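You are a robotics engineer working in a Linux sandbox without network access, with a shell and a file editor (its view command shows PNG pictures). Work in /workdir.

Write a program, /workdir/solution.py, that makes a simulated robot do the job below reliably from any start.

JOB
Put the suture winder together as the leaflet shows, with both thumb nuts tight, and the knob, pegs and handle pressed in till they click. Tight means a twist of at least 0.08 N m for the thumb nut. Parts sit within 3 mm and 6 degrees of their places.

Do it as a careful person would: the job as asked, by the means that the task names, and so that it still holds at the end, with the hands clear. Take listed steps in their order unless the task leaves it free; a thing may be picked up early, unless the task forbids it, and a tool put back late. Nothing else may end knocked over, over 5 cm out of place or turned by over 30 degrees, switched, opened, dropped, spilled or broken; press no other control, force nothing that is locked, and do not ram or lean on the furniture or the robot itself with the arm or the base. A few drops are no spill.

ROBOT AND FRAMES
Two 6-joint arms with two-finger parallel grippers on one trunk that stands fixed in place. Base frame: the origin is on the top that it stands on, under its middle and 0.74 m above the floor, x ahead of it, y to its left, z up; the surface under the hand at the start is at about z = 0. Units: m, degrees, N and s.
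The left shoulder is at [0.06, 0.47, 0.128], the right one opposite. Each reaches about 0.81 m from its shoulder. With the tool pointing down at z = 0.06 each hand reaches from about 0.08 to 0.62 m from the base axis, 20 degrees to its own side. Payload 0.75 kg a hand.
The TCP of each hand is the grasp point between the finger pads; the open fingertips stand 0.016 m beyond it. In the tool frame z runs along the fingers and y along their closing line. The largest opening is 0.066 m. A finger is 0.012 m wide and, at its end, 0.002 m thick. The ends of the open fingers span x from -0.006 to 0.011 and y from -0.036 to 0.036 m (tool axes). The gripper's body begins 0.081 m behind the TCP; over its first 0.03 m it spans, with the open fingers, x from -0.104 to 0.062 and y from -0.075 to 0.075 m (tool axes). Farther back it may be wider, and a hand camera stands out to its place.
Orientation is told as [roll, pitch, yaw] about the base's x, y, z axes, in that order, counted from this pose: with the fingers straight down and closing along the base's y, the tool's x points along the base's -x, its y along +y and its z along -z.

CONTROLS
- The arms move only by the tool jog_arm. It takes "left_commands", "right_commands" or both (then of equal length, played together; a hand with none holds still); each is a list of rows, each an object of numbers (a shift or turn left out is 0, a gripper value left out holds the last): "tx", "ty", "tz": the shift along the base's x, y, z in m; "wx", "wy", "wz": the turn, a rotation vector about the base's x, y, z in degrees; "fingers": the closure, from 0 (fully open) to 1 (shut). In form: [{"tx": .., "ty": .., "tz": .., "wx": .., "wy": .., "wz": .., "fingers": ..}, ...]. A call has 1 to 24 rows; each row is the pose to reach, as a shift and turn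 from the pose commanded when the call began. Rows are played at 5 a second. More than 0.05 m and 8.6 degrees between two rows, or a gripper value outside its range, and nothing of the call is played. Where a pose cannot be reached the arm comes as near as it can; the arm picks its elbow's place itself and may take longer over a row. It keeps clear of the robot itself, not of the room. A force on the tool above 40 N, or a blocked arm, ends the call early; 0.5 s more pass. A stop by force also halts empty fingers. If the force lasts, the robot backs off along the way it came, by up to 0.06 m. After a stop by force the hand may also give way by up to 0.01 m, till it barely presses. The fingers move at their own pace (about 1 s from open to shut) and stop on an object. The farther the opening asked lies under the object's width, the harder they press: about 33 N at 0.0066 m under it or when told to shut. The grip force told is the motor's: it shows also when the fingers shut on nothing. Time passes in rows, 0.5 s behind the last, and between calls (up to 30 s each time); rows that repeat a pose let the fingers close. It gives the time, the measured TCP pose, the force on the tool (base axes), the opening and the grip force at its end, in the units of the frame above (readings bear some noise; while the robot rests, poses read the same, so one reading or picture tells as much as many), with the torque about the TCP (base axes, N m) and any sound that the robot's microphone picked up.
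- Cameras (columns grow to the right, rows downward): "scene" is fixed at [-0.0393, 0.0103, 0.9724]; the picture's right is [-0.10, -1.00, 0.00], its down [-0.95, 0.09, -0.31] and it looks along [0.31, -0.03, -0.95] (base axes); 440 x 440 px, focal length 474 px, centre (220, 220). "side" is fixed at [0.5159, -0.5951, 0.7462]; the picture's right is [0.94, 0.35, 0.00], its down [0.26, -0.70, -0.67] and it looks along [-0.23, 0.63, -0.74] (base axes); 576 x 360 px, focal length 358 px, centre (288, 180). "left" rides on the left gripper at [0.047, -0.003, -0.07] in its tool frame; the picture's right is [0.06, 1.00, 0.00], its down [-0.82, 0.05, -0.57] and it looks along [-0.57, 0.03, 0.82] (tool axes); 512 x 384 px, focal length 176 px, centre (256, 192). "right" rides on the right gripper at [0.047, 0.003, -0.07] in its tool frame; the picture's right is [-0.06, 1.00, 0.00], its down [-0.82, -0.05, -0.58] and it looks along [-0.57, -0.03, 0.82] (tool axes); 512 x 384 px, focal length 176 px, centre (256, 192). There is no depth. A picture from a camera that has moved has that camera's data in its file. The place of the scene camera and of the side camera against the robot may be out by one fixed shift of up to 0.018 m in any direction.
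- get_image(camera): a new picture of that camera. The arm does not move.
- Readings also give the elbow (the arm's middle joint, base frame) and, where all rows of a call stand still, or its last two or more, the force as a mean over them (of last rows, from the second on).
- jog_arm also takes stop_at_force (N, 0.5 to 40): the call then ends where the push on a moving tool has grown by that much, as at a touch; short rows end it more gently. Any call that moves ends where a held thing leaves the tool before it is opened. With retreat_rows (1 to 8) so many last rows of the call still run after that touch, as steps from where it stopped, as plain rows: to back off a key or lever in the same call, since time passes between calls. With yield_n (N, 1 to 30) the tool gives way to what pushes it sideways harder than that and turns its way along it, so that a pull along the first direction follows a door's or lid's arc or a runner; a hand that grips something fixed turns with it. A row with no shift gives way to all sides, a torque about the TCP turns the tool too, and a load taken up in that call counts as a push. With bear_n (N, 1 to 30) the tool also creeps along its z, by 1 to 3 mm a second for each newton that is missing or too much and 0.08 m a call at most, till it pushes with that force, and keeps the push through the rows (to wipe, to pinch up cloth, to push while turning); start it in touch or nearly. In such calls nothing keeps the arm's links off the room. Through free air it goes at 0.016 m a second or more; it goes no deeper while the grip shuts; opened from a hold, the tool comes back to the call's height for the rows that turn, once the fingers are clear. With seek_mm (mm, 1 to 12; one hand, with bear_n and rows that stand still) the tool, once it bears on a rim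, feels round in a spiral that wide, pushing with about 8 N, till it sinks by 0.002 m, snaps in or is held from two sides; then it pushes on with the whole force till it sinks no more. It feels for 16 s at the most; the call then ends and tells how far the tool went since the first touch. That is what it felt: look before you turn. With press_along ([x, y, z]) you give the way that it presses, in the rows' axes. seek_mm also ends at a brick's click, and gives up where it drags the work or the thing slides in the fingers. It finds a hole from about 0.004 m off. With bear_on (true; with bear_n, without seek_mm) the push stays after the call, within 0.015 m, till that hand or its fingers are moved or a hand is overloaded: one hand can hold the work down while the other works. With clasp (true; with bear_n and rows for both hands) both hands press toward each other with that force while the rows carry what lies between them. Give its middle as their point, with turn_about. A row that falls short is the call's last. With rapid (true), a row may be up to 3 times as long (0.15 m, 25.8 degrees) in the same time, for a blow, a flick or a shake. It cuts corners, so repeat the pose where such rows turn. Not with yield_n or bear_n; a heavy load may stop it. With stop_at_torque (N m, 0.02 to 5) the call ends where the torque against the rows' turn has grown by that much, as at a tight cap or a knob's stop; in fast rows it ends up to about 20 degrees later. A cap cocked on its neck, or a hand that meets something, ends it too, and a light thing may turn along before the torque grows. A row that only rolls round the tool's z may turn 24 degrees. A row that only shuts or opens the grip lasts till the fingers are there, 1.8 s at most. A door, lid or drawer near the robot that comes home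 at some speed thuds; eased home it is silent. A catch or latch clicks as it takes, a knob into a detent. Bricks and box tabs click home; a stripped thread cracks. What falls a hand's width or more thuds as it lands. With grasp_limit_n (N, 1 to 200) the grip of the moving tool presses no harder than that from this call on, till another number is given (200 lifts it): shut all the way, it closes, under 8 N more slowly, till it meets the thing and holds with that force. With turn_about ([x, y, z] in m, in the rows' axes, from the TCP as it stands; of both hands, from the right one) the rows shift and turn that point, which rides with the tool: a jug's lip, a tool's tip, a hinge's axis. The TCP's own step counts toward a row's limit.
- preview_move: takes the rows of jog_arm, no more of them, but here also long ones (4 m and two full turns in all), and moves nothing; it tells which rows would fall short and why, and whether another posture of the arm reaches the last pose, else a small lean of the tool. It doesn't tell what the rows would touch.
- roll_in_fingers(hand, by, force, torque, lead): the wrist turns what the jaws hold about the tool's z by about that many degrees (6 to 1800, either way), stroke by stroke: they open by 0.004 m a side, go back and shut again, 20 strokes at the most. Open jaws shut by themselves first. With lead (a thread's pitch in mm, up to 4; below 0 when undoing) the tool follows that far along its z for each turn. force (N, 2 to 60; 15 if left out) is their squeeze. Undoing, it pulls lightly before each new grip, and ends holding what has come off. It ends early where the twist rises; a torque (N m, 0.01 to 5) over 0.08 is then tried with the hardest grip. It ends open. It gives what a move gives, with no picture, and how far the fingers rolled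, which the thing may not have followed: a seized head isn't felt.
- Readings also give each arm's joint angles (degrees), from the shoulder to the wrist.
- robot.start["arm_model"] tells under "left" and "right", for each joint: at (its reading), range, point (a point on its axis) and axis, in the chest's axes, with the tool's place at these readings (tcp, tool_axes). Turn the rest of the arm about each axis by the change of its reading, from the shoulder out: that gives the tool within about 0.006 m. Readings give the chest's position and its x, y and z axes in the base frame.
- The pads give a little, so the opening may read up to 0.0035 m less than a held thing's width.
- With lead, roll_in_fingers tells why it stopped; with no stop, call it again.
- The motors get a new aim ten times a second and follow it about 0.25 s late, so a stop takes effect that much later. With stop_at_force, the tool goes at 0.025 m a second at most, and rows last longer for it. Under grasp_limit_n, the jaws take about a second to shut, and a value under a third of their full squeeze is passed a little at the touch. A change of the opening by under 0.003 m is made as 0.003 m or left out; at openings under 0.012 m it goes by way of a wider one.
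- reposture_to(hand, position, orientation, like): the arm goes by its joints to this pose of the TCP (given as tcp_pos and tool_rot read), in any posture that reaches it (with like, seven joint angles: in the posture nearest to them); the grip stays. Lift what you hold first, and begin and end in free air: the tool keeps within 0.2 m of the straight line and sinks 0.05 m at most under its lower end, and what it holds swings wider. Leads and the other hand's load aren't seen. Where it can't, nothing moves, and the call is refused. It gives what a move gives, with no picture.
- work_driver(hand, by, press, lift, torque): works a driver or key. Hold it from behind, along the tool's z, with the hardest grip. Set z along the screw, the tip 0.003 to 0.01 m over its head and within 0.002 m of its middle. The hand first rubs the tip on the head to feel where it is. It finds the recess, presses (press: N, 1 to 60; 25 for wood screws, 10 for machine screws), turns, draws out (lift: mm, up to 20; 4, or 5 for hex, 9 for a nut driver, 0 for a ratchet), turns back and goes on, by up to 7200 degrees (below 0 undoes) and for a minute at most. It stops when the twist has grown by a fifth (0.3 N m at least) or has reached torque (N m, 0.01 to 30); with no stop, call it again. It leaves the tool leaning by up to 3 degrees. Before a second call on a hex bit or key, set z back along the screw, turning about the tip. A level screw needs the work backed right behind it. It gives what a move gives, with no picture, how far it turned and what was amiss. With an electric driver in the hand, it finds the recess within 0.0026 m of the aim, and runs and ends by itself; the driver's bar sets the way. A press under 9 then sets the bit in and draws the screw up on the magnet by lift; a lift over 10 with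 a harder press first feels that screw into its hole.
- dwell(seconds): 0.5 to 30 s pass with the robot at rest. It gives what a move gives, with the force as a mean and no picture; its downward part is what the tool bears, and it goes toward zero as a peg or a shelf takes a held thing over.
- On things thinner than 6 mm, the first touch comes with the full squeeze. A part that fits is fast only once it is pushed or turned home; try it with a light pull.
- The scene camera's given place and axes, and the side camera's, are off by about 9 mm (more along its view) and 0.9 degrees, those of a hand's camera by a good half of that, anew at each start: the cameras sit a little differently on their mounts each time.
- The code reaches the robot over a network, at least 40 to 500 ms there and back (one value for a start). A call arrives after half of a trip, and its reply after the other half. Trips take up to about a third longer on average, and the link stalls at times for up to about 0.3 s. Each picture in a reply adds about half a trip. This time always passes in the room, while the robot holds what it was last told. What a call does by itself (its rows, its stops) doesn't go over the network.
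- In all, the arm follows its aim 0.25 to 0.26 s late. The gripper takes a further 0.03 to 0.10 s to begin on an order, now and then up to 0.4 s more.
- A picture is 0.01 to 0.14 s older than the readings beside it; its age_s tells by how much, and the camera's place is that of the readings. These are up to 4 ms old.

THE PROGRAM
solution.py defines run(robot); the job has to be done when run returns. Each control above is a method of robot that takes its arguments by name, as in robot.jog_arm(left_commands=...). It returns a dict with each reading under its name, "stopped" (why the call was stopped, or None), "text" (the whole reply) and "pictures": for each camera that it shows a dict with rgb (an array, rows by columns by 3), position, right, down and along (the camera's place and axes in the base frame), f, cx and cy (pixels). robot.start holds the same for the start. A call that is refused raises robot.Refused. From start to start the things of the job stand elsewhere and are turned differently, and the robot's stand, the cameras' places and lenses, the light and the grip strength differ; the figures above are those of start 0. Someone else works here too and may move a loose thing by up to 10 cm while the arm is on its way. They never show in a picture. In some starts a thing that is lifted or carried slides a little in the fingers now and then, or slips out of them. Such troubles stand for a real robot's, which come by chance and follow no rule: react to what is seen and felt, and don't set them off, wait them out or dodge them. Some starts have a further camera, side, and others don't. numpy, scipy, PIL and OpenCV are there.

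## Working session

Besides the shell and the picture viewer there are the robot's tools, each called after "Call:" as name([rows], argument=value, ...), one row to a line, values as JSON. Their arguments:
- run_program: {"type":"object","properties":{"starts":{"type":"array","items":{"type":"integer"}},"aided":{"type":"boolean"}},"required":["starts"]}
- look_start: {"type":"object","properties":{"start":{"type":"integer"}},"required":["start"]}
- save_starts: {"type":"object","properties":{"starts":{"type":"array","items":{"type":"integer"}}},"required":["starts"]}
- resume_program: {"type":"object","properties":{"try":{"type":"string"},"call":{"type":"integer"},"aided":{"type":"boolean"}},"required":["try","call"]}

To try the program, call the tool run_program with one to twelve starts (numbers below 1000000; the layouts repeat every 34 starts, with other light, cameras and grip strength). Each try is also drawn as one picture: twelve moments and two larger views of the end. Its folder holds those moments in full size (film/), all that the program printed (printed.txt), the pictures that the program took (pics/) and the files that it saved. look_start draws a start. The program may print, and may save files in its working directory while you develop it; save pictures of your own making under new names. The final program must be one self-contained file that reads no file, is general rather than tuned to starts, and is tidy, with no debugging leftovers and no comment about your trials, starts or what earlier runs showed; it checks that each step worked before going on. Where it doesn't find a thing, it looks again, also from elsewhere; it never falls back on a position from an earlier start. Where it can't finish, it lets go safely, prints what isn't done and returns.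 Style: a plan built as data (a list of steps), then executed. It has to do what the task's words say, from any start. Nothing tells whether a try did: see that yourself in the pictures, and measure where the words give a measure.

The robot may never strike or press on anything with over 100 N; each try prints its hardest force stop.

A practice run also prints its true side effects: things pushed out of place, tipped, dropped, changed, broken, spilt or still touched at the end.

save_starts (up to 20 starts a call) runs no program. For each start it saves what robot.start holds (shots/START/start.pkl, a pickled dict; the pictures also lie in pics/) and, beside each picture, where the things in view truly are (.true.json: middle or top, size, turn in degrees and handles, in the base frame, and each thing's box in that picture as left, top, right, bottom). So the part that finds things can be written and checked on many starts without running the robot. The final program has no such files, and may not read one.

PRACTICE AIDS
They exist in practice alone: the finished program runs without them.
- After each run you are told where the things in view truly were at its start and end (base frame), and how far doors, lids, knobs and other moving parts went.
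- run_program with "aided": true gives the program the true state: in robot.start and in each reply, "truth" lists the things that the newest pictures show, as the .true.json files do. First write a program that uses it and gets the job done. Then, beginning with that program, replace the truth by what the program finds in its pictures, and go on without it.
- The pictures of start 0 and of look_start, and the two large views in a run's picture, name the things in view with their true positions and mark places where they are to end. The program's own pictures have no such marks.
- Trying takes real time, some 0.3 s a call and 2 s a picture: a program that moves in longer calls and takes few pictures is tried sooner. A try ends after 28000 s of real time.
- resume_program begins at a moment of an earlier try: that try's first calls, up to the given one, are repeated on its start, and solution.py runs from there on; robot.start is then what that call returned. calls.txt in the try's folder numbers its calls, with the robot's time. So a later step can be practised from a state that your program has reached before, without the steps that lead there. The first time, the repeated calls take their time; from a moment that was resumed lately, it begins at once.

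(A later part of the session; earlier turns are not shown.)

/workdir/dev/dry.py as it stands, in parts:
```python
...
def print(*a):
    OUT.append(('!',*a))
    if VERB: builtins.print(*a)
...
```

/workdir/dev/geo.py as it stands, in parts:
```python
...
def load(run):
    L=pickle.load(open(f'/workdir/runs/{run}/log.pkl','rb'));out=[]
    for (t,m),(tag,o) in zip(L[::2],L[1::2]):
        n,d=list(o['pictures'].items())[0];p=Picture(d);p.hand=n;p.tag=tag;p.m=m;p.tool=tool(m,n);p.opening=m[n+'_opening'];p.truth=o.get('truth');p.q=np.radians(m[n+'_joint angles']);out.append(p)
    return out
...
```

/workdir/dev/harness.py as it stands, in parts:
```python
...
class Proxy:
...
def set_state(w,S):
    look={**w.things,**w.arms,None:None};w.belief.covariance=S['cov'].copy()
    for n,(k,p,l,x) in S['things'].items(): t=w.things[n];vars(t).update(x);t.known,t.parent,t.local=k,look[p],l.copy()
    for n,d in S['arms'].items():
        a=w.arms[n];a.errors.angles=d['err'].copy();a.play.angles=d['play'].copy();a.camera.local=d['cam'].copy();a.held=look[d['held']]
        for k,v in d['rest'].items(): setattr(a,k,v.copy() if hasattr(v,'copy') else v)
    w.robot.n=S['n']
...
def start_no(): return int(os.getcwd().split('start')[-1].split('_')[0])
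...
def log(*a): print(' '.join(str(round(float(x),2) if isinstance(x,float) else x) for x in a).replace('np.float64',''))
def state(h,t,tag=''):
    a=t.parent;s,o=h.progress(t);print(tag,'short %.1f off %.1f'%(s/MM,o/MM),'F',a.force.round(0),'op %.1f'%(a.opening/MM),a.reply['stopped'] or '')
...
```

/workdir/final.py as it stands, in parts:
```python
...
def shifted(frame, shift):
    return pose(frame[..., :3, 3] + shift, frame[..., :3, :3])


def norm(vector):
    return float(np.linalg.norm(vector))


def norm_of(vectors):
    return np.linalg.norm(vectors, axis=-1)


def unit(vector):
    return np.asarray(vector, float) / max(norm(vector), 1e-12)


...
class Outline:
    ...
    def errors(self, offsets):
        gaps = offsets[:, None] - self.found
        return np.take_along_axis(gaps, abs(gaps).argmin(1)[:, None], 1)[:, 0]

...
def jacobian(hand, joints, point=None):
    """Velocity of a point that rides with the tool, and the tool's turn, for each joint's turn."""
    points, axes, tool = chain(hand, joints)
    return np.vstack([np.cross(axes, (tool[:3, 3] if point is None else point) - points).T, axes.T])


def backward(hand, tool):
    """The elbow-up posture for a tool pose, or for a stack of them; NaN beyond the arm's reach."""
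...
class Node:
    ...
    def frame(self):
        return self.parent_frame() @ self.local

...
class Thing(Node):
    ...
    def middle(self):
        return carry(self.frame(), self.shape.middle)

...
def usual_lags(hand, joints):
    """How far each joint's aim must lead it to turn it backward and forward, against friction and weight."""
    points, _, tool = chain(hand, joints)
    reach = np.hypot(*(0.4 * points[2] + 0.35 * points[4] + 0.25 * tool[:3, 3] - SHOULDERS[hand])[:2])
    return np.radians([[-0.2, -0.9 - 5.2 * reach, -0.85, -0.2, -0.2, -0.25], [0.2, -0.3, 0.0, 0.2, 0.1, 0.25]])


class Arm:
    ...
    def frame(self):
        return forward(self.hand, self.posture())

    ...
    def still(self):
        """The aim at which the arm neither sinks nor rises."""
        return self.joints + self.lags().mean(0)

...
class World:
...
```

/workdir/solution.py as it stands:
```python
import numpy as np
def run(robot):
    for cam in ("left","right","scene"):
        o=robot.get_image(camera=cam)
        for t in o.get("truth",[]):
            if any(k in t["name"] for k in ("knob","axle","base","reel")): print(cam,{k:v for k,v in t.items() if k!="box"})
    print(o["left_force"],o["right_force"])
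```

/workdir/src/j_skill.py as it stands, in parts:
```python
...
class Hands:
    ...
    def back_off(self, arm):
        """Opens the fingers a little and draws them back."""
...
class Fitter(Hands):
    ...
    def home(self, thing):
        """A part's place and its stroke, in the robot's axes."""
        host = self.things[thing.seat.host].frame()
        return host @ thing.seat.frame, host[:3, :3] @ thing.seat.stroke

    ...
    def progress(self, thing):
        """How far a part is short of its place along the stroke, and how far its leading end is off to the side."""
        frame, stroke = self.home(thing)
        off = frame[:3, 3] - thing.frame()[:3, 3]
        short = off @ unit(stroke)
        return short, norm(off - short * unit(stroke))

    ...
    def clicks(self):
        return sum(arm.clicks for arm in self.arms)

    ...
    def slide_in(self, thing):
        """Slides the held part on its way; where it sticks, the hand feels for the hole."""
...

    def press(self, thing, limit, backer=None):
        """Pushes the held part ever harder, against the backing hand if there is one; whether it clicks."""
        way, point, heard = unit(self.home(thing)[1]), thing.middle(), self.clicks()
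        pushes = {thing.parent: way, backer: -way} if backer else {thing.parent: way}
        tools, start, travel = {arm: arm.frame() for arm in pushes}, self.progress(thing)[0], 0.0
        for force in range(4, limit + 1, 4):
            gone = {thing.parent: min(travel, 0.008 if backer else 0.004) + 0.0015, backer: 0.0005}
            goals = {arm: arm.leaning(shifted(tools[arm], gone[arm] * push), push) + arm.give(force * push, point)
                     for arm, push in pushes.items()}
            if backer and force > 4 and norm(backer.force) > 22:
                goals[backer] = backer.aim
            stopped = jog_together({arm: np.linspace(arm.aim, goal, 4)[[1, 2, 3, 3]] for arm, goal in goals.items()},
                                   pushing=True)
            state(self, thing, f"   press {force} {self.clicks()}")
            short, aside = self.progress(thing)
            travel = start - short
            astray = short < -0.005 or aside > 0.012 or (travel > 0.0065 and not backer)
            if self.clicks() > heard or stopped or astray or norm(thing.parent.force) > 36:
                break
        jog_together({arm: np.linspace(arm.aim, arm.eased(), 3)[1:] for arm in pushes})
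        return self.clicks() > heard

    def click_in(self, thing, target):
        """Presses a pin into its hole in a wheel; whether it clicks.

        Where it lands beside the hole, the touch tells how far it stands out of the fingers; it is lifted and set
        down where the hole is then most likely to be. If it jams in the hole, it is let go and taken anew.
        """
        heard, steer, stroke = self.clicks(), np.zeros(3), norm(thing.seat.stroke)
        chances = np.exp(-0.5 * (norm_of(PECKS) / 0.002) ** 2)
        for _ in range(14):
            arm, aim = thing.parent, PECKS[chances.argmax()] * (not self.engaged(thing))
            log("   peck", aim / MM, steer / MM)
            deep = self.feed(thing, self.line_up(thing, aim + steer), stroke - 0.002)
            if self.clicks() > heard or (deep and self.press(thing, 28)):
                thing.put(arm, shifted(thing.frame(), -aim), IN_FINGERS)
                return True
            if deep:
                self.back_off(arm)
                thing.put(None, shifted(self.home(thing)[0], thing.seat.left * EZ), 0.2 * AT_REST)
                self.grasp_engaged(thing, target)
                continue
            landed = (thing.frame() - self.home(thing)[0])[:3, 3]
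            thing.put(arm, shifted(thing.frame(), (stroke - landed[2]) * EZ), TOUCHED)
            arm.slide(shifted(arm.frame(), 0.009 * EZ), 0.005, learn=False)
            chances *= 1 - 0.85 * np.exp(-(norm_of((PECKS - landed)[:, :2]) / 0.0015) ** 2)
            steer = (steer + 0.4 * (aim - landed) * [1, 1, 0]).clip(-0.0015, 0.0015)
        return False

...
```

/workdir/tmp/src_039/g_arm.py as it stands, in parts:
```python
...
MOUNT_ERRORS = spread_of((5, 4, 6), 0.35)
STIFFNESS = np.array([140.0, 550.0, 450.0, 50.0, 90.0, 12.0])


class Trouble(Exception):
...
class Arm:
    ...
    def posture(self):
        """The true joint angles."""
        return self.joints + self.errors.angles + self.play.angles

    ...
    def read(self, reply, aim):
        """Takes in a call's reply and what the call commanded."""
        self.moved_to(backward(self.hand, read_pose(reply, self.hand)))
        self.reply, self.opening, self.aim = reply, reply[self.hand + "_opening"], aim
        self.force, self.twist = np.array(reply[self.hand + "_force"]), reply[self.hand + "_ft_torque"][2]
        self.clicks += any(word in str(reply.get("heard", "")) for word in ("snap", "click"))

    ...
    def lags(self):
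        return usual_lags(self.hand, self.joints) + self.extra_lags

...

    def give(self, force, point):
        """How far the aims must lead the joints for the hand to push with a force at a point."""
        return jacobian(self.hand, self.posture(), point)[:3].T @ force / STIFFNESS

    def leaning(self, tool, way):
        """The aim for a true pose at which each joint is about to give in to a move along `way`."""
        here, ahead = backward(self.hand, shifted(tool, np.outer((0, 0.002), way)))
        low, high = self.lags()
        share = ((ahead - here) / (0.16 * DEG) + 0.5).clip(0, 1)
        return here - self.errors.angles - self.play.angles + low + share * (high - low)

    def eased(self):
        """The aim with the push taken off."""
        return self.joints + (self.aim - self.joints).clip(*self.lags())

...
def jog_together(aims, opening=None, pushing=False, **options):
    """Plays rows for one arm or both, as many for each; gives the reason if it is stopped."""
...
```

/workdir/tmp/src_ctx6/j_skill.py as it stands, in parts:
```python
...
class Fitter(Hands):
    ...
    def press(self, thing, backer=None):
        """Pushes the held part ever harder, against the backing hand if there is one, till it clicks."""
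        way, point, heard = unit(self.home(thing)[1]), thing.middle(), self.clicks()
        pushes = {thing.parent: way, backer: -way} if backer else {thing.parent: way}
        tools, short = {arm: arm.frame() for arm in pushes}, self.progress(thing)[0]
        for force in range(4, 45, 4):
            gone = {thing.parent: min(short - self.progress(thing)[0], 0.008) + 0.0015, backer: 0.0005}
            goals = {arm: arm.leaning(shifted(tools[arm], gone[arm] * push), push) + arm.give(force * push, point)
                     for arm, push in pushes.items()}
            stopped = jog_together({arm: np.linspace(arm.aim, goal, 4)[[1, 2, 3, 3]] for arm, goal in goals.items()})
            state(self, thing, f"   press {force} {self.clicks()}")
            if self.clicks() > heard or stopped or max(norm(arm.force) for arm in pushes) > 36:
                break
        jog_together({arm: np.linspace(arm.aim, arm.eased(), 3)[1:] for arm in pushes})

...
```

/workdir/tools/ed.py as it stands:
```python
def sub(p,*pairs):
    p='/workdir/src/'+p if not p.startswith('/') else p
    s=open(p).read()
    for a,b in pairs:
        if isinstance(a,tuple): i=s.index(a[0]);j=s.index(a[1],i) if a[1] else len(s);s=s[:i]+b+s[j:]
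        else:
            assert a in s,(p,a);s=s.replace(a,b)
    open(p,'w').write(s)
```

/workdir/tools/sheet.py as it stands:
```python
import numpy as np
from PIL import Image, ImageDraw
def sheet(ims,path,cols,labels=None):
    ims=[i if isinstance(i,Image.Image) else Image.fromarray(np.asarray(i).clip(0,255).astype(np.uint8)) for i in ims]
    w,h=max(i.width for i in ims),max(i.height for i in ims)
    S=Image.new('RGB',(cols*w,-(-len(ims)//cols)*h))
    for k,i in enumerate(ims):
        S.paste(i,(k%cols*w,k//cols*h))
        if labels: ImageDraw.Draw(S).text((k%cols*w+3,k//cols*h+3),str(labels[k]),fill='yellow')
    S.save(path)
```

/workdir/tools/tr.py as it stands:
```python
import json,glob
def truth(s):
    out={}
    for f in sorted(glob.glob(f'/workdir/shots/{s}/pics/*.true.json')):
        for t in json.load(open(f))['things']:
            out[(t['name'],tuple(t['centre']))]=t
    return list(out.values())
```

Call:
resume_program(try="040_start68", call=159, aided=true)

```text
start 68: the program crashed; ended at 275 s after 3 calls; force stops 0; side effects: wd axle is still touched; wd knob is still touched; picture: runs/041_start68/film.png
truly, at the start (base frame, m): winder base middle [0.284, 0.02, 0.04], turned -157.0 degrees; yellow line reel middle [0.413, 0.284, 0.055], turned -42.0 degrees; reel axle middle [0.32, 0.295, 0.022], turned -162.0 degrees; guide roller middle [0.21, 0.256, 0.01], turned 73.0 degrees; winding wheel middle [0.402, -0.301, 0.014], turned -75.0 degrees; crank wheel middle [0.21, -0.365, 0.014], turned -91.0 degrees; axle knob middle [0.333, 0.221, 0.022], turned -171.0 degrees; thumb nut middle [0.139, -0.276, 0.006], turned 112.0 degrees; thumb nut middle [0.406, -0.205, 0.006], turned 65.0 degrees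; winding peg middle [0.307, -0.191, 0.038], turned -93.0 degrees; winding peg middle [0.304, -0.236, 0.038], turned -93.0 degrees; crank handle middle [0.226, -0.227, 0.008], turned 171.0 degrees; peg block middle [0.304, -0.236, 0.009], turned -93.0 degrees; leaflet middle [0.631, -0.013, 0.133], turned -90.0 degrees; spool rest middle [0.374, 0.277, 0.017], turned -81.0 degrees
truly, at the end (base frame, m): winder base middle [0.284, 0.02, 0.04], turned -157.0 degrees; yellow line reel middle [0.377, 0.031, 0.062], turned -64.0 degrees; reel axle middle [0.378, 0.032, 0.067], turned -64.0 degrees; guide roller middle [0.21, 0.256, 0.01], turned 73.0 degrees; winding wheel middle [0.402, -0.301, 0.014], turned -75.0 degrees; crank wheel middle [0.21, -0.365, 0.014], turned -91.0 degrees; axle knob middle [0.35, 0.02, 0.066], turned -62.0 degrees; thumb nut middle [0.139, -0.276, 0.006], turned 112.0 degrees; thumb nut middle [0.406, -0.205, 0.006], turned 65.0 degrees; winding peg middle [0.307, -0.191, 0.038], turned -93.0 degrees; winding peg middle [0.304, -0.236, 0.038], turned -93.0 degrees; crank handle middle [0.226, -0.227, 0.008], turned 171.0 degrees; leaflet middle [0.631, -0.013, 0.133], turned -90.0 degrees; spool rest middle [0.374, 0.277, 0.017], turned -81.0 degrees; peg block middle [0.304, -0.236, 0.009], turned -93.0 degrees
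left {'name': 'winder base', 'centre': [0.284, 0.02, 0.04], 'size': [0.29, 0.165, 0.08], 'yaw': -157.0, 'tilt': 0, 'foot_top_z': [0.0, 0.08]}
left {'name': 'yellow line reel', 'centre': [0.377, 0.031, 0.062], 'size': [0.089, 0.089, 0.021], 'yaw': -64.0, 'tilt': 91, 'foot_top_z': [0.007, 0.118]}
left {'name': 'reel axle', 'centre': [0.378, 0.032, 0.067], 'size': [0.024, 0.024, 0.069], 'yaw': -64.0, 'tilt': 91, 'foot_top_z': [0.051, 0.083]}
left {'name': 'axle knob', 'centre': [0.35, 0.02, 0.066], 'size': [0.024, 0.024, 0.018], 'yaw': -62.0, 'tilt': 90, 'foot_top_z': [0.054, 0.079]}
right {'name': 'winder base', 'centre': [0.284, 0.02, 0.04], 'size': [0.29, 0.165, 0.08], 'yaw': -157.0, 'tilt': 0, 'foot_top_z': [0.0, 0.08]}
right {'name': 'yellow line reel', 'centre': [0.377, 0.031, 0.062], 'size': [0.089, 0.089, 0.021], 'yaw': -64.0, 'tilt': 91, 'foot_top_z': [0.007, 0.118]}
right {'name': 'reel axle', 'centre': [0.378, 0.032, 0.067], 'size': [0.024, 0.024, 0.069], 'yaw': -64.0, 'tilt': 91, 'foot_top_z': [0.051, 0.083]}
right {'name': 'axle knob', 'centre': [0.35, 0.02, 0.066], 'size': [0.024, 0.024, 0.018], 'yaw': -62.0, 'tilt': 90, 'foot_top_z': [0.054, 0.079]}
scene {'name': 'winder base', 'centre': [0.284, 0.02, 0.04], 'size': [0.29, 0.165, 0.08], 'yaw': -157.0, 'tilt': 0, 'foot_top_z': [0.0, 0.08]}
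scene {'name': 'yellow line reel', 'centre': [0.377, 0.031, 0.062], 'size': [0.089, 0.089, 0.021], 'yaw': -64.0, 'tilt': 91, 'foot_top_z': [0.007, 0.118]}
scene {'name': 'reel axle', 'centre': [0.378, 0.032, 0.067], 'size': [0.024, 0.024, 0.069], 'yaw': -64.0, 'tilt': 91, 'foot_top_z': [0.051, 0.083]}
scene {'name': 'axle knob', 'centre': [0.35, 0.02, 0.066], 'size': [0.024, 0.024, 0.018], 'yaw': -62.0, 'tilt': 90, 'foot_top_z': [0.054, 0.079]}
Traceback (most recent call last):
  File "solution.py", line 7, in run
    print(o["left_force"],o["right_force"])
          ~^^^^^^^^^^^^^^
KeyError: 'left_force'
```

```bash
cd /workdir && grep -n "leaning\|\.give(" src/*.py | cut -c1-160; cat src/e_kin.py | sed -n 1,122p | grep -n "def \|^[A-Z]" ; grep -n "def jacobian" -A10 src/e_kin.py; cat dev/lib.py | cut -c1-200; sed -n 1,60p src/h_world.py | grep -n "class World" -A25 | cut -c1-150; grep -n "class World" -A22 src/*.py | cut -c1-170
```

```text
src/g_arm.py:218:    def leaning(self, tool, way):
src/j_skill.py:338:            goals = {arm: arm.leaning(shifted(tools[arm], gone[arm] * push), push) + arm.give(force * push, point)
5:SIDES = {"left": 1, "right": -1}
6:SHOULDERS = {hand: np.array([0.06, 0.47 * side, 0.1282]) for hand, side in SIDES.items()}
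7:UPPER_ARM, FOREARM, WRIST = np.array([0.06, 0, 0.3]), 0.3, 0.2
8:JOINT_AXES = (2, 1, 1, 2, 1, 2)
9:LOWEST = np.radians([-170, -60, 24, -150, 14, -168])
10:HIGHEST = np.radians([170, 68, 160, 150, 121, 168])
11:TOOL_DOWN = np.diag([-1.0, 1.0, -1.0])
14:def chain(hand, joints):
27:def forward(hand, joints):
31:def jacobian(hand, joints, point=None):
37:def backward(hand, tool):
52:def leeway(joints):
57:def filled(radius, xs, ys, zs):
64:def finger_balls():
70:FINGER_BALLS = finger_balls()
71:BODY_BALLS = np.vstack([filled(20, (-26, 26), (-78, 78), (-118, -77)), filled(20, (-108, -30), (-28, 28), (-135, -77)),
75:def hand_balls(opening):
80:UPPER_ARM_BALLS = np.array([(0, 0, z, 36) for z in range(90, 270, 30)] + [(0, y, 292, 22) for y in (-36, 0, 36)]
84:def arm_balls(hand, joints, in_hand):
103:    def __init__(self, points, other_arm=np.zeros((0, 4))):
108:    def gaps(self, middles, radii, far=0.02):
31:def jacobian(hand, joints, point=None):
32-    """Velocity of a point that rides with the tool, and the tool's turn, for each joint's turn."""
33-    points, axes, tool = chain(hand, joints)
34-    return np.vstack([np.cross(axes, (tool[:3, 3] if point is None else point) - points).T, axes.T])
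35-
36-
37-def backward(hand, tool):
38-    """The elbow-up posture for a tool pose, or for a stack of them; NaN beyond the arm's reach."""
39-    wrist = tool[..., :3, 3] - WRIST * tool[..., :3, 2] - SHOULDERS[hand]
40-    upper, bend = norm(UPPER_ARM), np.arctan2(UPPER_ARM[0], UPPER_ARM[2])
41-    span = np.linalg.norm(wrist, axis=-1)
import pickle,sys,time,glob,os
sys.path.insert(0,'/workdir/tools')
from sheet import sheet
from tr import truth
for f in sorted(glob.glob('/workdir/src/*.py'),key=lambda f:(lambda b:b[0]+(b[1] if b[1]!='_' else '0'))(os.path.basename(f))): exec(compile(open(f).read(),f,'exec'))
np.set_printoptions(precision=2,suppress=True,linewidth=200)
U6=np.array([MM]*3+[DEG]*3)
def rd(o,n): return pose(o[n+'_tcp_pos'],Rotation.from_euler('xyz',o[n+'_tool_rot'],degrees=True).as_matrix()@TOOL_DOWN)
def draw(p,bodies,z=2,crop=None,which=None,reach=3):
    im=cv2.resize(p.rgb.astype(np.uint8),None,fx=z,fy=z,interpolation=cv2.INTER_CUBIC)
    for sh,T in (which or bodies):
        if sh is SHAPES['table'] or isinstance(sh,Balls): continue
        o=Outline(p,sh,T,bodies,reach)
        if not len(o.points): continue
        for u,n,ee in zip(o.pixels,o.normals,o.errors(np.zeros(len(o.points)))):
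            c=(0,255,0) if abs(ee)<0.7 else (255,160,0) if abs(ee)<100 else (255,0,255)
            P=lambda u:tuple((((u+.5)*z-.5)*16).astype(int))
            if .7<abs(ee)<100: cv2.line(im,P(u),P(u-n*ee),c,1,cv2.LINE_AA,4)
            cv2.circle(im,P(u),14,c,-1,cv2.LINE_AA,4)
    if crop is not None: im=im[crop[1]*z:crop[3]*z,crop[0]*z:crop[2]*z]
    return np.ascontiguousarray(im)
KIND={'winder base':'base','yellow line reel':'reel','reel axle':'axle','guide roller':'roller','winding wheel':'winding wheel','crank wheel':'crank wheel','axle knob':'knob','thumb nut':'nut','windin
def true_frames(TR):
    """start poses from a truth list -> {name: frame}"""
    out={};rest=[t for t in TR if t['name']=='spool rest']
    for t in TR:
        k=KIND[t['name']];R=rz(t['yaw']*DEG)
        if k in('reel','axle','knob'): R=rz(rest[0]['yaw']*DEG)@ry((-90 if k=='axle' else 90)*DEG)
        if k=='handle': R=R@rx(-90*DEG)
        T=pose(t['centre']-R@SHAPES[k].middle,R)
        if k in('base','rest','block','leaflet'): T=pose((*t['centre'][:2],0),R)
        out[[n for n in THINGS if THINGS[n]==k and n not in out][0]]=T
    return out
src/h_world.py:67:class World:
src/h_world.py-68-    def __init__(self, robot):
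src/h_world.py-69-        self.robot, self.belief = robot, Belief()
src/h_world.py-70-        self.arms = {hand: Arm(robot, hand, self.belief) for hand in SIDES}
src/h_world.py-71-        self.things = {name: Thing(self.belief, name, kind) for name, kind in THINGS.items()}
src/h_world.py-72-        for arm, partner in itertools.permutations(self.arms.values()):
src/h_world.py-73-            arm.partner = partner
src/h_world.py-74-
src/h_world.py-75-    def known(self):
src/h_world.py-76-        return [thing for thing in self.things.values() if thing.known]
src/h_world.py-77-
src/h_world.py-78-    def bodies(self, shot, without=()):
src/h_world.py-79-        """Everything that is expected in a picture, in the camera's frame."""
src/h_world.py-80-        things = [(thing.shape, thing.frame()) for thing in self.known() if thing not in without]
src/h_world.py-81-        view = inverse(shot.frame())
src/h_world.py-82-        return ([(SHAPES["table"], view), (fingers_at(shot.opening), inverse(shot.arm.camera.local))]
src/h_world.py-83-                + [(shape, view @ frame) for shape, frame in shot.robot_parts + things])
src/h_world.py-84-
src/h_world.py-85-    def robot_parts(self, arm):
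src/h_world.py-86-        """What an arm's camera may see of the robot, apart from its own fingers."""
src/h_world.py-87-        other = arm.partner
src/h_world.py-88-        balls = [np.c_[arm_balls(other.hand, other.posture(), BODY_BALLS[::3] + [0, 0, 0, 0.008])],
src/h_world.py-89-                 np.c_[arm_balls(arm.hand, arm.posture(), np.zeros((0, 4)))][:-3]]
```

```bash
cd /workdir && cp -r src tmp/src_040 && cat > tmp/e1.py <<'E'
import sys; sys.path.insert(0,'tools')
from ed import sub
sub('g_arm.py',(("    def give(self, force, point):","    def eased(self):"),'''    def pushing(self, tool, force, point):
        """The aim for pushing from a true pose with a force at a point.

        Each joint's friction is allowed for, but only so far that the sum doesn't read as an overload.
        """
        here, ahead = backward(self.hand, shifted(tool, np.outer((0, 0.002), unit(force))))
        low, high = self.lags()
        give = jacobian(self.hand, self.posture(), point)[:3].T @ force / STIFFNESS
        leads = np.outer(np.linspace(1, 0, 9), ((ahead - here) / (0.16 * DEG)).clip(-0.5, 0.5) * (high - low))
        aims = here - self.errors.angles - self.play.angles + (low + high) / 2 + give + leads
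        changes = np.linalg.solve(jacobian(self.hand, self.joints).T, (STIFFNESS * (aims - self.aim)).T)[:3].T
        log("      predicted", self.hand, norm_of(self.force - changes))
        return aims[np.argmin(norm_of(self.force - changes).clip(MOST_FORCE))]

'''),
("STIFFNESS = np.array([140.0, 550.0, 450.0, 50.0, 90.0, 12.0])\n","STIFFNESS = np.array([140.0, 550.0, 450.0, 50.0, 90.0, 12.0])\nMOST_FORCE = 33.0\n"))
sub('j_skill.py',(("            goals = {arm: arm.leaning(","            stopped = jog_together("),'''            goals = {arm: arm.pushing(shifted(tools[arm], gone[arm] * push), force * push, point)
                     for arm, push in pushes.items()}
'''),
('''            state(self, thing, f"   press {force} {self.clicks()}")\n''','''            state(self, thing, f"   press {force} {self.clicks()} {[round(norm(arm.force)) for arm in pushes]}")\n'''),
("norm(thing.parent.force) > 36:","max(norm(arm.force) for arm in pushes) > 36:"))
E
python3 tmp/e1.py && cat > dev/res_knob.py <<'E'
exec(open('/workdir/dev/lib.py').read()); exec(open('/workdir/dev/harness.py').read())
def run(robot):
    RUN,CALL=open('/workdir/dev/res.txt').read().split();CALL=int(CALL)
    S=[e[5] for e in pickle.load(open(f'/workdir/runs/{RUN}/log.pkl','rb'))['shots'] if e[5]['n']==CALL][0]
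    r=Proxy(robot);r.start=pickle.load(open(f'/workdir/shots/{start_no()%34}/start.pkl','rb'));w=World(r);set_state(w,S)
    f=Fitter(w);t=w.things['knob'];arm=t.parent;arm.held_width=24*MM;f.planned=t.local
    o=r.dwell(seconds=.5)
    for a in f.arms: a.read(o,a.aim)
    f.slide_in(t)
    print('clicked',f.clicks() or f.press(t,44,arm.partner))
    f.back_off(arm);f.back_off(arm.partner)
E
cp dev/res_knob.py solution.py; echo "040_start68 146" > dev/res.txt; python3 - <<'E'
import pickle
for R in ('040_start68','040_start65','040_start64','040_start58'):
    L=pickle.load(open(f'/workdir/runs/{R}/log.pkl','rb'))
    both=[n for n,tag,k,a,o in L['calls'] if 'knob' in tag and k=='jog_arm' and 'left_commands' in a and 'right_commands' in a]
    print(R,both,[e[5]['n'] for e in L['shots'] if e[0]=='knob'],[(n,o['stopped'][:60]) for n,tag,k,a,o in L['calls'] if o.get('stopped') and ('limit' in o['stopped'] or 'block' in o['stopped'])])
E
```

```text
040_start68 [153, 154, 155, 156, 157, 158, 159, 160, 163, 184, 185, 186, 187, 188, 189, 190, 191, 194, 238, 239, 240, 243, 266, 267, 268, 269, 270, 271, 272, 273, 276] [128, 130, 132, 136, 139, 141, 144, 146, 170, 172, 175, 177, 200, 206, 210, 214, 216, 220, 223, 225, 228, 230, 250, 252, 256, 258, 281] [(160, 'stopped in row 4 (left hand): the arm was blocked; the comma'), (191, 'stopped in row 4 (left hand): the arm was blocked; the comma'), (240, 'stopped in row 4 (right hand): the force on the tool passed '), (273, 'stopped in row 4 (right hand): the force on the tool passed ')]
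040_start65 [191, 192, 193, 194, 195, 196] [156, 158, 160, 164, 168, 170, 173, 175, 185, 188, 201] []
040_start64 [177, 178, 179, 180, 183] [123, 126, 128, 132, 134, 141, 146, 148, 152, 155, 157, 160, 162, 173, 176, 188] [(180, 'stopped in row 4 (right hand): the force on the tool passed ')]
040_start58 [177, 178, 179, 180, 181] [127, 130, 132, 136, 139, 147, 151, 153, 157, 160, 162, 165, 167, 186] []
```

Call:
resume_program(try="040_start68", call=146)

```text
start 68: the program ran to its end; ended at 287 s after 24 calls; force stops 0; side effects: none; picture: runs/042_start68/film.png
truly, at the start (base frame, m): winder base middle [0.284, 0.02, 0.04], turned -157.0 degrees; yellow line reel middle [0.413, 0.284, 0.055], turned -42.0 degrees; reel axle middle [0.32, 0.295, 0.022], turned -162.0 degrees; guide roller middle [0.21, 0.256, 0.01], turned 73.0 degrees; winding wheel middle [0.402, -0.301, 0.014], turned -75.0 degrees; crank wheel middle [0.21, -0.365, 0.014], turned -91.0 degrees; axle knob middle [0.333, 0.221, 0.022], turned -171.0 degrees; thumb nut middle [0.139, -0.276, 0.006], turned 112.0 degrees; thumb nut middle [0.406, -0.205, 0.006], turned 65.0 degrees; winding peg middle [0.307, -0.191, 0.038], turned -93.0 degrees; winding peg middle [0.304, -0.236, 0.038], turned -93.0 degrees; crank handle middle [0.226, -0.227, 0.008], turned 171.0 degrees; peg block middle [0.304, -0.236, 0.009], turned -93.0 degrees; leaflet middle [0.631, -0.013, 0.133], turned -90.0 degrees; spool rest middle [0.374, 0.277, 0.017], turned -81.0 degrees
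truly, at the end (base frame, m): winder base middle [0.284, 0.02, 0.04], turned -157.0 degrees; yellow line reel middle [0.374, 0.03, 0.061], turned -67.0 degrees; reel axle middle [0.375, 0.031, 0.066], turned -67.0 degrees; guide roller middle [0.21, 0.256, 0.01], turned 73.0 degrees; winding wheel middle [0.402, -0.301, 0.014], turned -75.0 degrees; crank wheel middle [0.21, -0.365, 0.014], turned -91.0 degrees; axle knob middle [0.348, 0.02, 0.066], turned -67.0 degrees; thumb nut middle [0.139, -0.276, 0.006], turned 112.0 degrees; thumb nut middle [0.406, -0.205, 0.006], turned 65.0 degrees; winding peg middle [0.307, -0.191, 0.038], turned -93.0 degrees; winding peg middle [0.304, -0.236, 0.038], turned -93.0 degrees; crank handle middle [0.226, -0.227, 0.008], turned 171.0 degrees; leaflet middle [0.631, -0.013, 0.133], turned -90.0 degrees; peg block middle [0.304, -0.236, 0.009], turned -93.0 degrees; spool rest middle [0.374, 0.277, 0.017], turned -81.0 degrees
   in hand 0.81 [ 0.08  0.03 -0.22 -0.05 -0.21 -0.22] ['base', 'rest']
   in hand ((0.79), (0.77)) [ 0.11  0.06 -0.33 -0.07 -0.54 -0.32] ['base', 'rest']
   feed short 13.3 off 2.0 F [-5. 11.  0.] op 22.8 
   feed short 11.8 off 0.6 F [-4.  4.  4.] op 22.8 
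   feed short 11.4 off 1.1 F [  2. -10.  -2.] op 22.8 
   feed short 11.2 off 1.2 F [  1. -10.  -1.] op 22.8 
   feed short 11.0 off 1.2 F [  1. -10.  -2.] op 22.8 
   feed short 3.4 off 1.2 F [  5. -11.  -1.] op 22.8 
   feed short 2.0 off 0.2 F [-6.  5.  5.] op 22.8 
   feed short 1.9 off 0.5 F [-6.  9. -0.] op 22.8 
   feed short 1.9 off 0.2 F [-11.  14.   1.] op 22.8 
      predicted left [18.61 20.7  22.82 24.97 27.13 29.31 31.51 33.71 35.92]
      predicted right [221.62 202.63 183.65 164.66 145.69 126.72 107.76  88.82  69.91]
   press 4 0 [9, 29] short 1.8 off 0.3 F [-4. -6.  5.] op 22.8 
      predicted left [12.03 12.55 13.44 14.64 16.06 17.67 19.41 21.25 23.16]
      predicted right [180.54 162.08 143.61 125.15 106.7   88.25  69.82  51.42  33.09]
   press 8 0 [11, 16] short 1.7 off 0.3 F [-10.  -3.   1.] op 22.8 
      predicted left [14.89 14.6  14.66 15.08 15.81 16.82 18.06 19.49 21.07]
      predicted right [168.46 149.9  131.35 112.79  94.25  75.71  57.19  38.71  20.38]
   press 12 2 [15, 31] short 0.9 off 0.2 F [-14.  -5.   3.] op 22.8 
clicked True
```

```bash
cd /workdir && cat > tmp/fitF.py <<'E'
exec(open('/workdir/dev/lib.py').read())
import matplotlib; matplotlib.use('Agg')
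E
python3 -c "import matplotlib" 2>&1 | tail -1; cat > tmp/fitF.py <<'E'
exec(open('/workdir/dev/lib.py').read())
rows=[]
for R in sorted(glob.glob('runs/040_*')):
    L=pickle.load(open(R+'/log.pkl','rb'));C={c[0]:c[4] for c in L['calls']}
    for m in L['moves']:
        o=C[m['n']];h=m['hand']
        if h+'_force' not in o: continue
        J=jacobian(h,m['j1']);W=np.r_[o[h+'_force'],o[h+'_ft_torque']]
        lo,hi=usual_lags(h,m['j1'])
        rows.append(np.r_[m['a1']-m['j1'],-J.T@W,lo,hi,W,np.linalg.svd(J)[1][-1],m['j1']])
A=np.array(rows);pickle.dump(A,open('tmp/fitF.pkl','wb'));print(A.shape)
for j in range(6):
    lag=A[:,j]/DEG;tau=A[:,6+j];mid=(A[:,12+j]+A[:,18+j])/2/DEG
    x=lag-mid
    qs=np.quantile(x,np.linspace(0.01,.99,11));print('joint',j)
    print('  lag',((qs[1:]+qs[:-1])/2).round(2));print('  tau',np.array([np.median(tau[(x>=a)&(x<b)]) for a,b in zip(qs,qs[1:])]).round(2));print('  sd ',np.array([np.std(tau[(x>=a)&(x<b)]) for a,b in zip(qs,qs[1:])]).round(2))
print(np.quantile(A[:,30],[0,.01,.1,.5,.9]),np.quantile(norm_of(A[:,24:27]),[.5,.9,.99,1]))
E
python3 tmp/fitF.py | cut -c1-200
```

```text
ModuleNotFoundError: No module named 'matplotlib'
(2308, 37)
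joint 0
  lag [-0.36 -0.19 -0.13 -0.08 -0.03  0.03  0.08  0.14  0.21  0.59]
  tau [-0.13 -0.14 -0.09 -0.08 -0.02  0.04  0.11  0.17  0.18  0.16]
  sd  [0.49 0.51 0.5  0.46 0.5  0.55 0.54 0.68 0.76 0.57]
joint 1
  lag [-1.41 -1.   -0.78 -0.49  0.26  0.98  1.15  1.25  1.35  1.6 ]
  tau [-0.82 -1.83 -0.49 -0.08  0.07  0.85  0.86  1.08  1.16  0.2 ]
  sd  [1.63 1.44 1.26 0.94 1.12 1.28 1.36 1.25 1.43 1.63]
joint 2
  lag [-0.89 -0.45 -0.27 -0.06  0.17  0.34  0.45  0.55  0.66  1.07]
  tau [-3.18 -2.38 -2.01 -1.77  1.3   1.96  1.62  1.94  1.97  2.54]
  sd  [1.52 1.43 1.59 2.34 2.34 1.9  1.92 1.25 1.21 1.53]
joint 3
  lag [-0.51 -0.21 -0.13 -0.07 -0.01  0.03  0.09  0.15  0.25  0.61]
  tau [ 0.02 -0.01 -0.02  0.01 -0.01  0.01  0.02 -0.    0.04 -0.01]
  sd  [0.23 0.17 0.19 0.18 0.17 0.18 0.22 0.23 0.26 0.35]
joint 4
  lag [-0.67 -0.31 -0.2  -0.12 -0.03  0.05  0.13  0.24  0.38  0.71]
  tau [0.03 0.22 0.09 0.14 0.15 0.17 0.15 0.22 0.29 0.37]
  sd  [2.27 1.82 1.75 1.86 1.79 1.75 1.62 1.71 1.81 1.83]
joint 5
  lag [-0.51 -0.27 -0.17 -0.1  -0.02  0.04  0.11  0.19  0.29  0.57]
  tau [-0.01 -0.02 -0.01 -0.01  0.    0.    0.01  0.01  0.01  0.02]
  sd  [0.03 0.03 0.03 0.03 0.04 0.03 0.03 0.03 0.03 0.04]
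[0.04 0.06 0.09 0.14 0.18] [ 7.91 16.01 22.05 28.47]
```

```bash
cd /workdir && cp tmp/src_040/*.py src/ && cat > tmp/e1.py <<'E'
import sys; sys.path.insert(0,'tools')
from ed import sub
sub('j_skill.py',(("    def press(self, thing, limit, backer=None):","    def click_in("),'''    def press(self, thing, limit, backer=None):
        """Pushes the held part ever harder, against the backing hand if there is one; whether it clicks.

        The friction of shoulder and elbow reads as force, so against a backing hand they stop adding to a hard push.
        """
        arm, way, point, heard = thing.parent, unit(self.home(thing)[1]), thing.middle(), self.clicks()
        tool, start, travel, strained = arm.frame(), self.progress(thing)[0], 0.0, False
        rest = backer and backer.still()
        for force in range(4, limit + 1, 4):
            gone = min(travel, 0.008 if backer else 0.004) + 0.0015
            goals = {arm: arm.leaning(shifted(tool, gone * way), way) + arm.give(force * way, point)}
            if backer:
                goals[backer] = rest + backer.give(-force * way, point)
                strained = strained or (force > 4 and norm(arm.force) > 24)
                goals[arm][1:3] = (arm.aim if strained else goals[arm])[1:3]
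            stopped = jog_together({one: np.linspace(one.aim, goal, 4)[[1, 2, 3, 3]] for one, goal in goals.items()},
                                   pushing=True)
            state(self, thing, f"   press {force} {self.clicks()} {[round(norm(one.force)) for one in goals]}")
            short, aside = self.progress(thing)
            travel = start - short
            astray = short < -0.005 or aside > 0.012 or (travel > 0.0065 and not backer)
            if self.clicks() > heard or stopped or astray or max(norm(one.force) for one in goals) > 36:
                break
        jog_together({one: np.linspace(one.aim, one.eased(), 3)[1:] for one in goals})
        return self.clicks() > heard

'''))
E
python3 tmp/e1.py; cat > dev/res_knob.py <<'E'
exec(open('/workdir/dev/lib.py').read()); exec(open('/workdir/dev/harness.py').read())
def run(robot):
    RUN=f'040_start{start_no()}';L=pickle.load(open(f'/workdir/runs/{RUN}/log.pkl','rb'))
    o=robot.dwell(seconds=.5);T=o['time']
    n=max(c[0] for c in L['calls'] if c[2]=='get_image' and c[4]['time']<T)
    S=[e[5] for e in L['shots'] if e[5]['n']==n][0];print('resumed at',n)
    r=Proxy(robot);r.start=pickle.load(open(f'/workdir/shots/{start_no()%34}/start.pkl','rb'));w=World(r);set_state(w,S)
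    f=Fitter(w);t=w.things['knob'];arm=t.parent;arm.held_width=24*MM;f.planned=t.local
    for a in f.arms: a.read(o,a.aim)
    _s=state;globals()['state']=lambda h,t,tag='': None if 'feed' in tag else _s(h,t,tag)
    f.slide_in(t)
    print('clicked',f.clicks() or f.press(t,44,arm.partner))
    f.back_off(arm);f.back_off(arm.partner)
E
cp dev/res_knob.py solution.py; python3 - <<'E'
import pickle,glob
for R in sorted(glob.glob('/workdir/runs/040_*')):
    L=pickle.load(open(f'{R}/log.pkl','rb'))
    both=[n for n,tag,k,a,o in L['calls'] if 'knob' in tag and k=='jog_arm' and 'left_commands' in a and 'right_commands' in a]
    C={c[0]:c[4] for c in L['calls']};import numpy as np
    print(R[-11:],both[0],[e[5]['n'] for e in L['shots'] if e[0]=='knob' and e[5]['n']<both[0]][-3:],[(round(np.linalg.norm(C[n]['left_force'])),round(np.linalg.norm(C[n]['right_force']))) for n in both[:6]])
E
```

```text
040_start58 177 [162, 165, 167] [(20, 32), (24, 29), (25, 27), (21, 38), (12, 18)]
040_start59 180 [166, 169, 171] [(15, 18), (22, 20), (24, 22), (18, 13)]
040_start61 173 [161, 164, 166] [(13, 19), (21, 28), (22, 23), (15, 15)]
040_start62 175 [161, 164, 166] [(12, 8), (15, 19), (18, 30), (7, 31)]
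040_start63 204 [189, 192, 194] [(22, 20), (16, 20), (22, 21), (14, 11)]
040_start64 177 [162, 173, 176] [(18, 24), (16, 25), (23, 24), (2, 4), (6, 5)]
040_start65 191 [175, 185, 188] [(16, 24), (21, 22), (26, 17), (23, 15), (32, 17), (13, 6)]
040_start66 173 [161, 165, 167] [(16, 25), (21, 29), (14, 17)]
040_start67 171 [157, 160, 162] [(16, 20), (18, 26), (13, 19)]
040_start68 153 [141, 144, 146] [(9, 34), (13, 32), (17, 31), (24, 30), (25, 28), (28, 27)]
040_start69 170 [158, 161, 163] [(17, 25), (19, 23), (20, 27), (13, 12)]
040_start70 158 [143, 147, 149] [(17, 22), (20, 27), (25, 31), (13, 19)]
```

Call:
resume_program(try="040_start68", call=146)

```text
start 68: the program crashed; ended at 257 s after 1 calls; force stops 0; side effects: wd axle is still touched; wd knob is still touched; picture: runs/043_start68/film.png
truly, at the start (base frame, m): winder base middle [0.284, 0.02, 0.04], turned -157.0 degrees; yellow line reel middle [0.413, 0.284, 0.055], turned -42.0 degrees; reel axle middle [0.32, 0.295, 0.022], turned -162.0 degrees; guide roller middle [0.21, 0.256, 0.01], turned 73.0 degrees; winding wheel middle [0.402, -0.301, 0.014], turned -75.0 degrees; crank wheel middle [0.21, -0.365, 0.014], turned -91.0 degrees; axle knob middle [0.333, 0.221, 0.022], turned -171.0 degrees; thumb nut middle [0.139, -0.276, 0.006], turned 112.0 degrees; thumb nut middle [0.406, -0.205, 0.006], turned 65.0 degrees; winding peg middle [0.307, -0.191, 0.038], turned -93.0 degrees; winding peg middle [0.304, -0.236, 0.038], turned -93.0 degrees; crank handle middle [0.226, -0.227, 0.008], turned 171.0 degrees; peg block middle [0.304, -0.236, 0.009], turned -93.0 degrees; leaflet middle [0.631, -0.013, 0.133], turned -90.0 degrees; spool rest middle [0.374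, 0.277, 0.017], turned -81.0 degrees
truly, at the end (base frame, m): winder base middle [0.284, 0.02, 0.04], turned -157.0 degrees; yellow line reel middle [0.374, 0.03, 0.061], turned -67.0 degrees; reel axle middle [0.375, 0.032, 0.066], turned -67.0 degrees; guide roller middle [0.21, 0.256, 0.01], turned 73.0 degrees; winding wheel middle [0.402, -0.301, 0.014], turned -75.0 degrees; crank wheel middle [0.21, -0.365, 0.014], turned -91.0 degrees; axle knob middle [0.328, 0.011, 0.063], turned -65.0 degrees; thumb nut middle [0.139, -0.276, 0.006], turned 112.0 degrees; thumb nut middle [0.406, -0.205, 0.006], turned 65.0 degrees; winding peg middle [0.307, -0.191, 0.038], turned -93.0 degrees; winding peg middle [0.304, -0.236, 0.038], turned -93.0 degrees; crank handle middle [0.226, -0.227, 0.008], turned 171.0 degrees; leaflet middle [0.631, -0.013, 0.133], turned -90.0 degrees; spool rest middle [0.374, 0.277, 0.017], turned -81.0 degrees; peg block middle [0.304, -0.236, 0.009], turned -93.0 degrees
Traceback (most recent call last):
  File "solution.py", line 5, in run
    n=max(c[0] for c in L['calls'] if c[2]=='get_image' and c[4]['time']<T)
  File "solution.py", line 5, in <genexpr>
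    n=max(c[0] for c in L['calls'] if c[2]=='get_image' and c[4]['time']<T)
                                                            ~~~~^^^^^^^^
KeyError: 'time'
```

```bash
cd /workdir && python3 - <<'E'
s=open('dev/res_knob.py').read()
s=s.replace("n=max(c[0] for c in L['calls'] if c[2]=='get_image' and c[4]['time']<T)","n=max(c[0] for c in L['calls'] if c[4].get('time',1e9)<T-.5)+1")
open('dev/res_knob.py','w').write(s)
E
cp dev/res_knob.py solution.py
```

```text
(no output)
```

Call:
resume_program(try="040_start68", call=146)

```text
start 68: the program ran to its end; ended at 280 s after 19 calls; force stops 0; side effects: none; picture: runs/044_start68/film.png
truly, at the start (base frame, m): winder base middle [0.284, 0.02, 0.04], turned -157.0 degrees; yellow line reel middle [0.413, 0.284, 0.055], turned -42.0 degrees; reel axle middle [0.32, 0.295, 0.022], turned -162.0 degrees; guide roller middle [0.21, 0.256, 0.01], turned 73.0 degrees; winding wheel middle [0.402, -0.301, 0.014], turned -75.0 degrees; crank wheel middle [0.21, -0.365, 0.014], turned -91.0 degrees; axle knob middle [0.333, 0.221, 0.022], turned -171.0 degrees; thumb nut middle [0.139, -0.276, 0.006], turned 112.0 degrees; thumb nut middle [0.406, -0.205, 0.006], turned 65.0 degrees; winding peg middle [0.307, -0.191, 0.038], turned -93.0 degrees; winding peg middle [0.304, -0.236, 0.038], turned -93.0 degrees; crank handle middle [0.226, -0.227, 0.008], turned 171.0 degrees; peg block middle [0.304, -0.236, 0.009], turned -93.0 degrees; leaflet middle [0.631, -0.013, 0.133], turned -90.0 degrees; spool rest middle [0.374, 0.277, 0.017], turned -81.0 degrees
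truly, at the end (base frame, m): winder base middle [0.284, 0.02, 0.04], turned -157.0 degrees; yellow line reel middle [0.374, 0.03, 0.061], turned -66.0 degrees; reel axle middle [0.375, 0.031, 0.066], turned -67.0 degrees; guide roller middle [0.21, 0.256, 0.01], turned 73.0 degrees; winding wheel middle [0.402, -0.301, 0.014], turned -75.0 degrees; crank wheel middle [0.21, -0.365, 0.014], turned -91.0 degrees; axle knob middle [0.348, 0.02, 0.066], turned 112.0 degrees; thumb nut middle [0.139, -0.276, 0.006], turned 112.0 degrees; thumb nut middle [0.406, -0.205, 0.006], turned 65.0 degrees; winding peg middle [0.307, -0.191, 0.038], turned -93.0 degrees; winding peg middle [0.304, -0.236, 0.038], turned -93.0 degrees; crank handle middle [0.226, -0.227, 0.008], turned 171.0 degrees; leaflet middle [0.631, -0.013, 0.133], turned -90.0 degrees; peg block middle [0.304, -0.236, 0.009], turned -93.0 degrees; spool rest middle [0.374, 0.277, 0.017], turned -81.0 degrees
resumed at 146
   in hand ((0.74), (0.73)) [ 0.06  0.04 -0.17 -0.05 -0.22 -0.24] ['base', 'rest']
   in hand ((0.68), (0.69)) [ 0.11  0.06 -0.32 -0.07 -0.44 -0.31] ['base', 'rest']
   press 4 0 [8, 18] short 2.1 off 0.5 F [-8.  1.  1.] op 22.8 
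   press 8 0 [15, 28] short 2.0 off 0.7 F [ -7. -11.   6.] op 22.8 
   press 12 2 [16, 9] short 0.7 off 0.7 F [-15.  -5.   2.] op 22.8 
clicked True
```

Call:
resume_program(try="040_start68", call=230)

```text
start 68: the program ran to its end; ended at 415 s after 19 calls; force stops 0; side effects: none; picture: runs/045_start68/film.png
truly, at the start (base frame, m): winder base middle [0.284, 0.02, 0.04], turned -157.0 degrees; yellow line reel middle [0.413, 0.284, 0.055], turned -42.0 degrees; reel axle middle [0.32, 0.295, 0.022], turned -162.0 degrees; guide roller middle [0.21, 0.256, 0.01], turned 73.0 degrees; winding wheel middle [0.402, -0.301, 0.014], turned -75.0 degrees; crank wheel middle [0.21, -0.365, 0.014], turned -91.0 degrees; axle knob middle [0.333, 0.221, 0.022], turned -171.0 degrees; thumb nut middle [0.139, -0.276, 0.006], turned 112.0 degrees; thumb nut middle [0.406, -0.205, 0.006], turned 65.0 degrees; winding peg middle [0.307, -0.191, 0.038], turned -93.0 degrees; winding peg middle [0.304, -0.236, 0.038], turned -93.0 degrees; crank handle middle [0.226, -0.227, 0.008], turned 171.0 degrees; peg block middle [0.304, -0.236, 0.009], turned -93.0 degrees; leaflet middle [0.631, -0.013, 0.133], turned -90.0 degrees; spool rest middle [0.374, 0.277, 0.017], turned -81.0 degrees
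truly, at the end (base frame, m): winder base middle [0.284, 0.02, 0.04], turned -157.0 degrees; yellow line reel middle [0.373, 0.03, 0.061], turned -67.0 degrees; reel axle middle [0.375, 0.031, 0.066], turned -67.0 degrees; guide roller middle [0.21, 0.256, 0.01], turned 73.0 degrees; winding wheel middle [0.402, -0.301, 0.014], turned -75.0 degrees; crank wheel middle [0.21, -0.365, 0.014], turned -91.0 degrees; axle knob middle [0.348, 0.02, 0.066], turned -67.0 degrees; thumb nut middle [0.139, -0.276, 0.006], turned 112.0 degrees; thumb nut middle [0.406, -0.205, 0.006], turned 65.0 degrees; winding peg middle [0.307, -0.191, 0.038], turned -93.0 degrees; winding peg middle [0.304, -0.236, 0.038], turned -93.0 degrees; crank handle middle [0.226, -0.227, 0.008], turned 171.0 degrees; leaflet middle [0.631, -0.013, 0.133], turned -90.0 degrees; peg block middle [0.304, -0.236, 0.009], turned -93.0 degrees; spool rest middle [0.374, 0.277, 0.017], turned -81.0 degrees
resumed at 230
   in hand ((0.76), (0.8)) [ 0.08  0.03 -0.23 -0.   -0.14 -0.05] ['base', 'rest']
   in hand ((0.68), (0.71)) [ 0.11  0.05 -0.14 -0.01 -0.11 -0.08] ['base', 'rest']
   press 4 0 [7, 3] short -0.4 off 1.0 F [-6. -5.  2.] op 22.8 
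   press 8 0 [15, 17] short -0.4 off 1.3 F [-14.   4.  -2.] op 22.8 
   press 12 2 [16, 3] short -0.4 off 1.2 F [-16.  -4.   0.] op 22.8 
clicked True
```

Call:
resume_program(try="040_start64", call=162)

```text
start 64: the program ran to its end; ended at 320 s after 25 calls; force stops 0; side effects: none; picture: runs/046_start64/film.png
truly, at the start (base frame, m): winder base middle [0.41, -0.027, 0.04], turned -93.0 degrees; yellow line reel middle [0.383, 0.281, 0.055], turned -81.0 degrees; reel axle middle [0.318, 0.348, 0.022], turned 159.0 degrees; guide roller middle [0.255, 0.154, 0.01], turned 98.0 degrees; winding wheel middle [0.138, -0.088, 0.014], turned -30.0 degrees; crank wheel middle [0.08, -0.272, 0.014], turned -9.0 degrees; axle knob middle [0.282, 0.282, 0.022], turned 150.0 degrees; thumb nut middle [0.231, 0.062, 0.006], turned 139.0 degrees; thumb nut middle [0.33, -0.228, 0.006], turned 54.0 degrees; winding peg middle [0.41, -0.224, 0.038], turned -104.0 degrees; winding peg middle [0.399, -0.267, 0.038], turned -104.0 degrees; crank handle middle [0.235, -0.283, 0.008], turned 159.0 degrees; peg block middle [0.399, -0.267, 0.009], turned -104.0 degrees; spool rest middle [0.348, 0.301, 0.017], turned -120.0 degrees; leaflet middle [0.635, -0.002, 0.133], turned -90.0 degrees
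truly, at the end (base frame, m): winder base middle [0.41, -0.027, 0.04], turned -93.0 degrees; yellow line reel middle [0.44, 0.058, 0.061], turned -3.0 degrees; reel axle middle [0.439, 0.061, 0.066], turned -3.0 degrees; guide roller middle [0.255, 0.154, 0.01], turned 98.0 degrees; winding wheel middle [0.138, -0.088, 0.014], turned -30.0 degrees; crank wheel middle [0.08, -0.272, 0.014], turned -9.0 degrees; axle knob middle [0.438, 0.032, 0.066], turned 177.0 degrees; thumb nut middle [0.231, 0.062, 0.006], turned 139.0 degrees; thumb nut middle [0.33, -0.228, 0.006], turned 54.0 degrees; winding peg middle [0.41, -0.224, 0.038], turned -104.0 degrees; winding peg middle [0.399, -0.267, 0.038], turned -104.0 degrees; crank handle middle [0.235, -0.283, 0.008], turned 159.0 degrees; leaflet middle [0.635, -0.002, 0.133], turned -90.0 degrees; spool rest middle [0.347, 0.301, 0.017], turned -120.0 degrees; peg block middle [0.399, -0.267, 0.009], turned -104.0 degrees
resumed at 162
   in hand ((0.57), (0.55)) [ 0.34  0.02 -0.44 -0.12  0.21 -0.2 ] ['base']
   in hand ((0.56), (0.59)) [ 0.4   0.07 -0.53 -0.16 -0.02 -0.26] ['base']
   in hand ((0.5), (0.39)) [ 0.36  0.08 -0.09 -0.19  0.01 -0.32] ['base', 'rest']
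   seek 0 short -1.1 off 0.9 F [-4. -2. -1.] op 22.5 
   in hand ((0.53), (0.52)) [ 0.47  0.08  0.51 -0.22  2.39 -0.36] ['base', 'rest']
   press 4 0 [26, 6] short -1.6 off 1.8 F [-15. -22.   1.] op 22.5 
   press 8 0 [26, 9] short -1.8 off 1.8 F [-12. -22.   4.] op 22.5 
   press 12 0 [29, 14] short -1.8 off 1.9 F [-11. -27.   6.] op 22.5 
   press 16 2 [32, 16] short -2.0 off 1.7 F [ -9. -30.   8.] op 22.7 
clicked True
```

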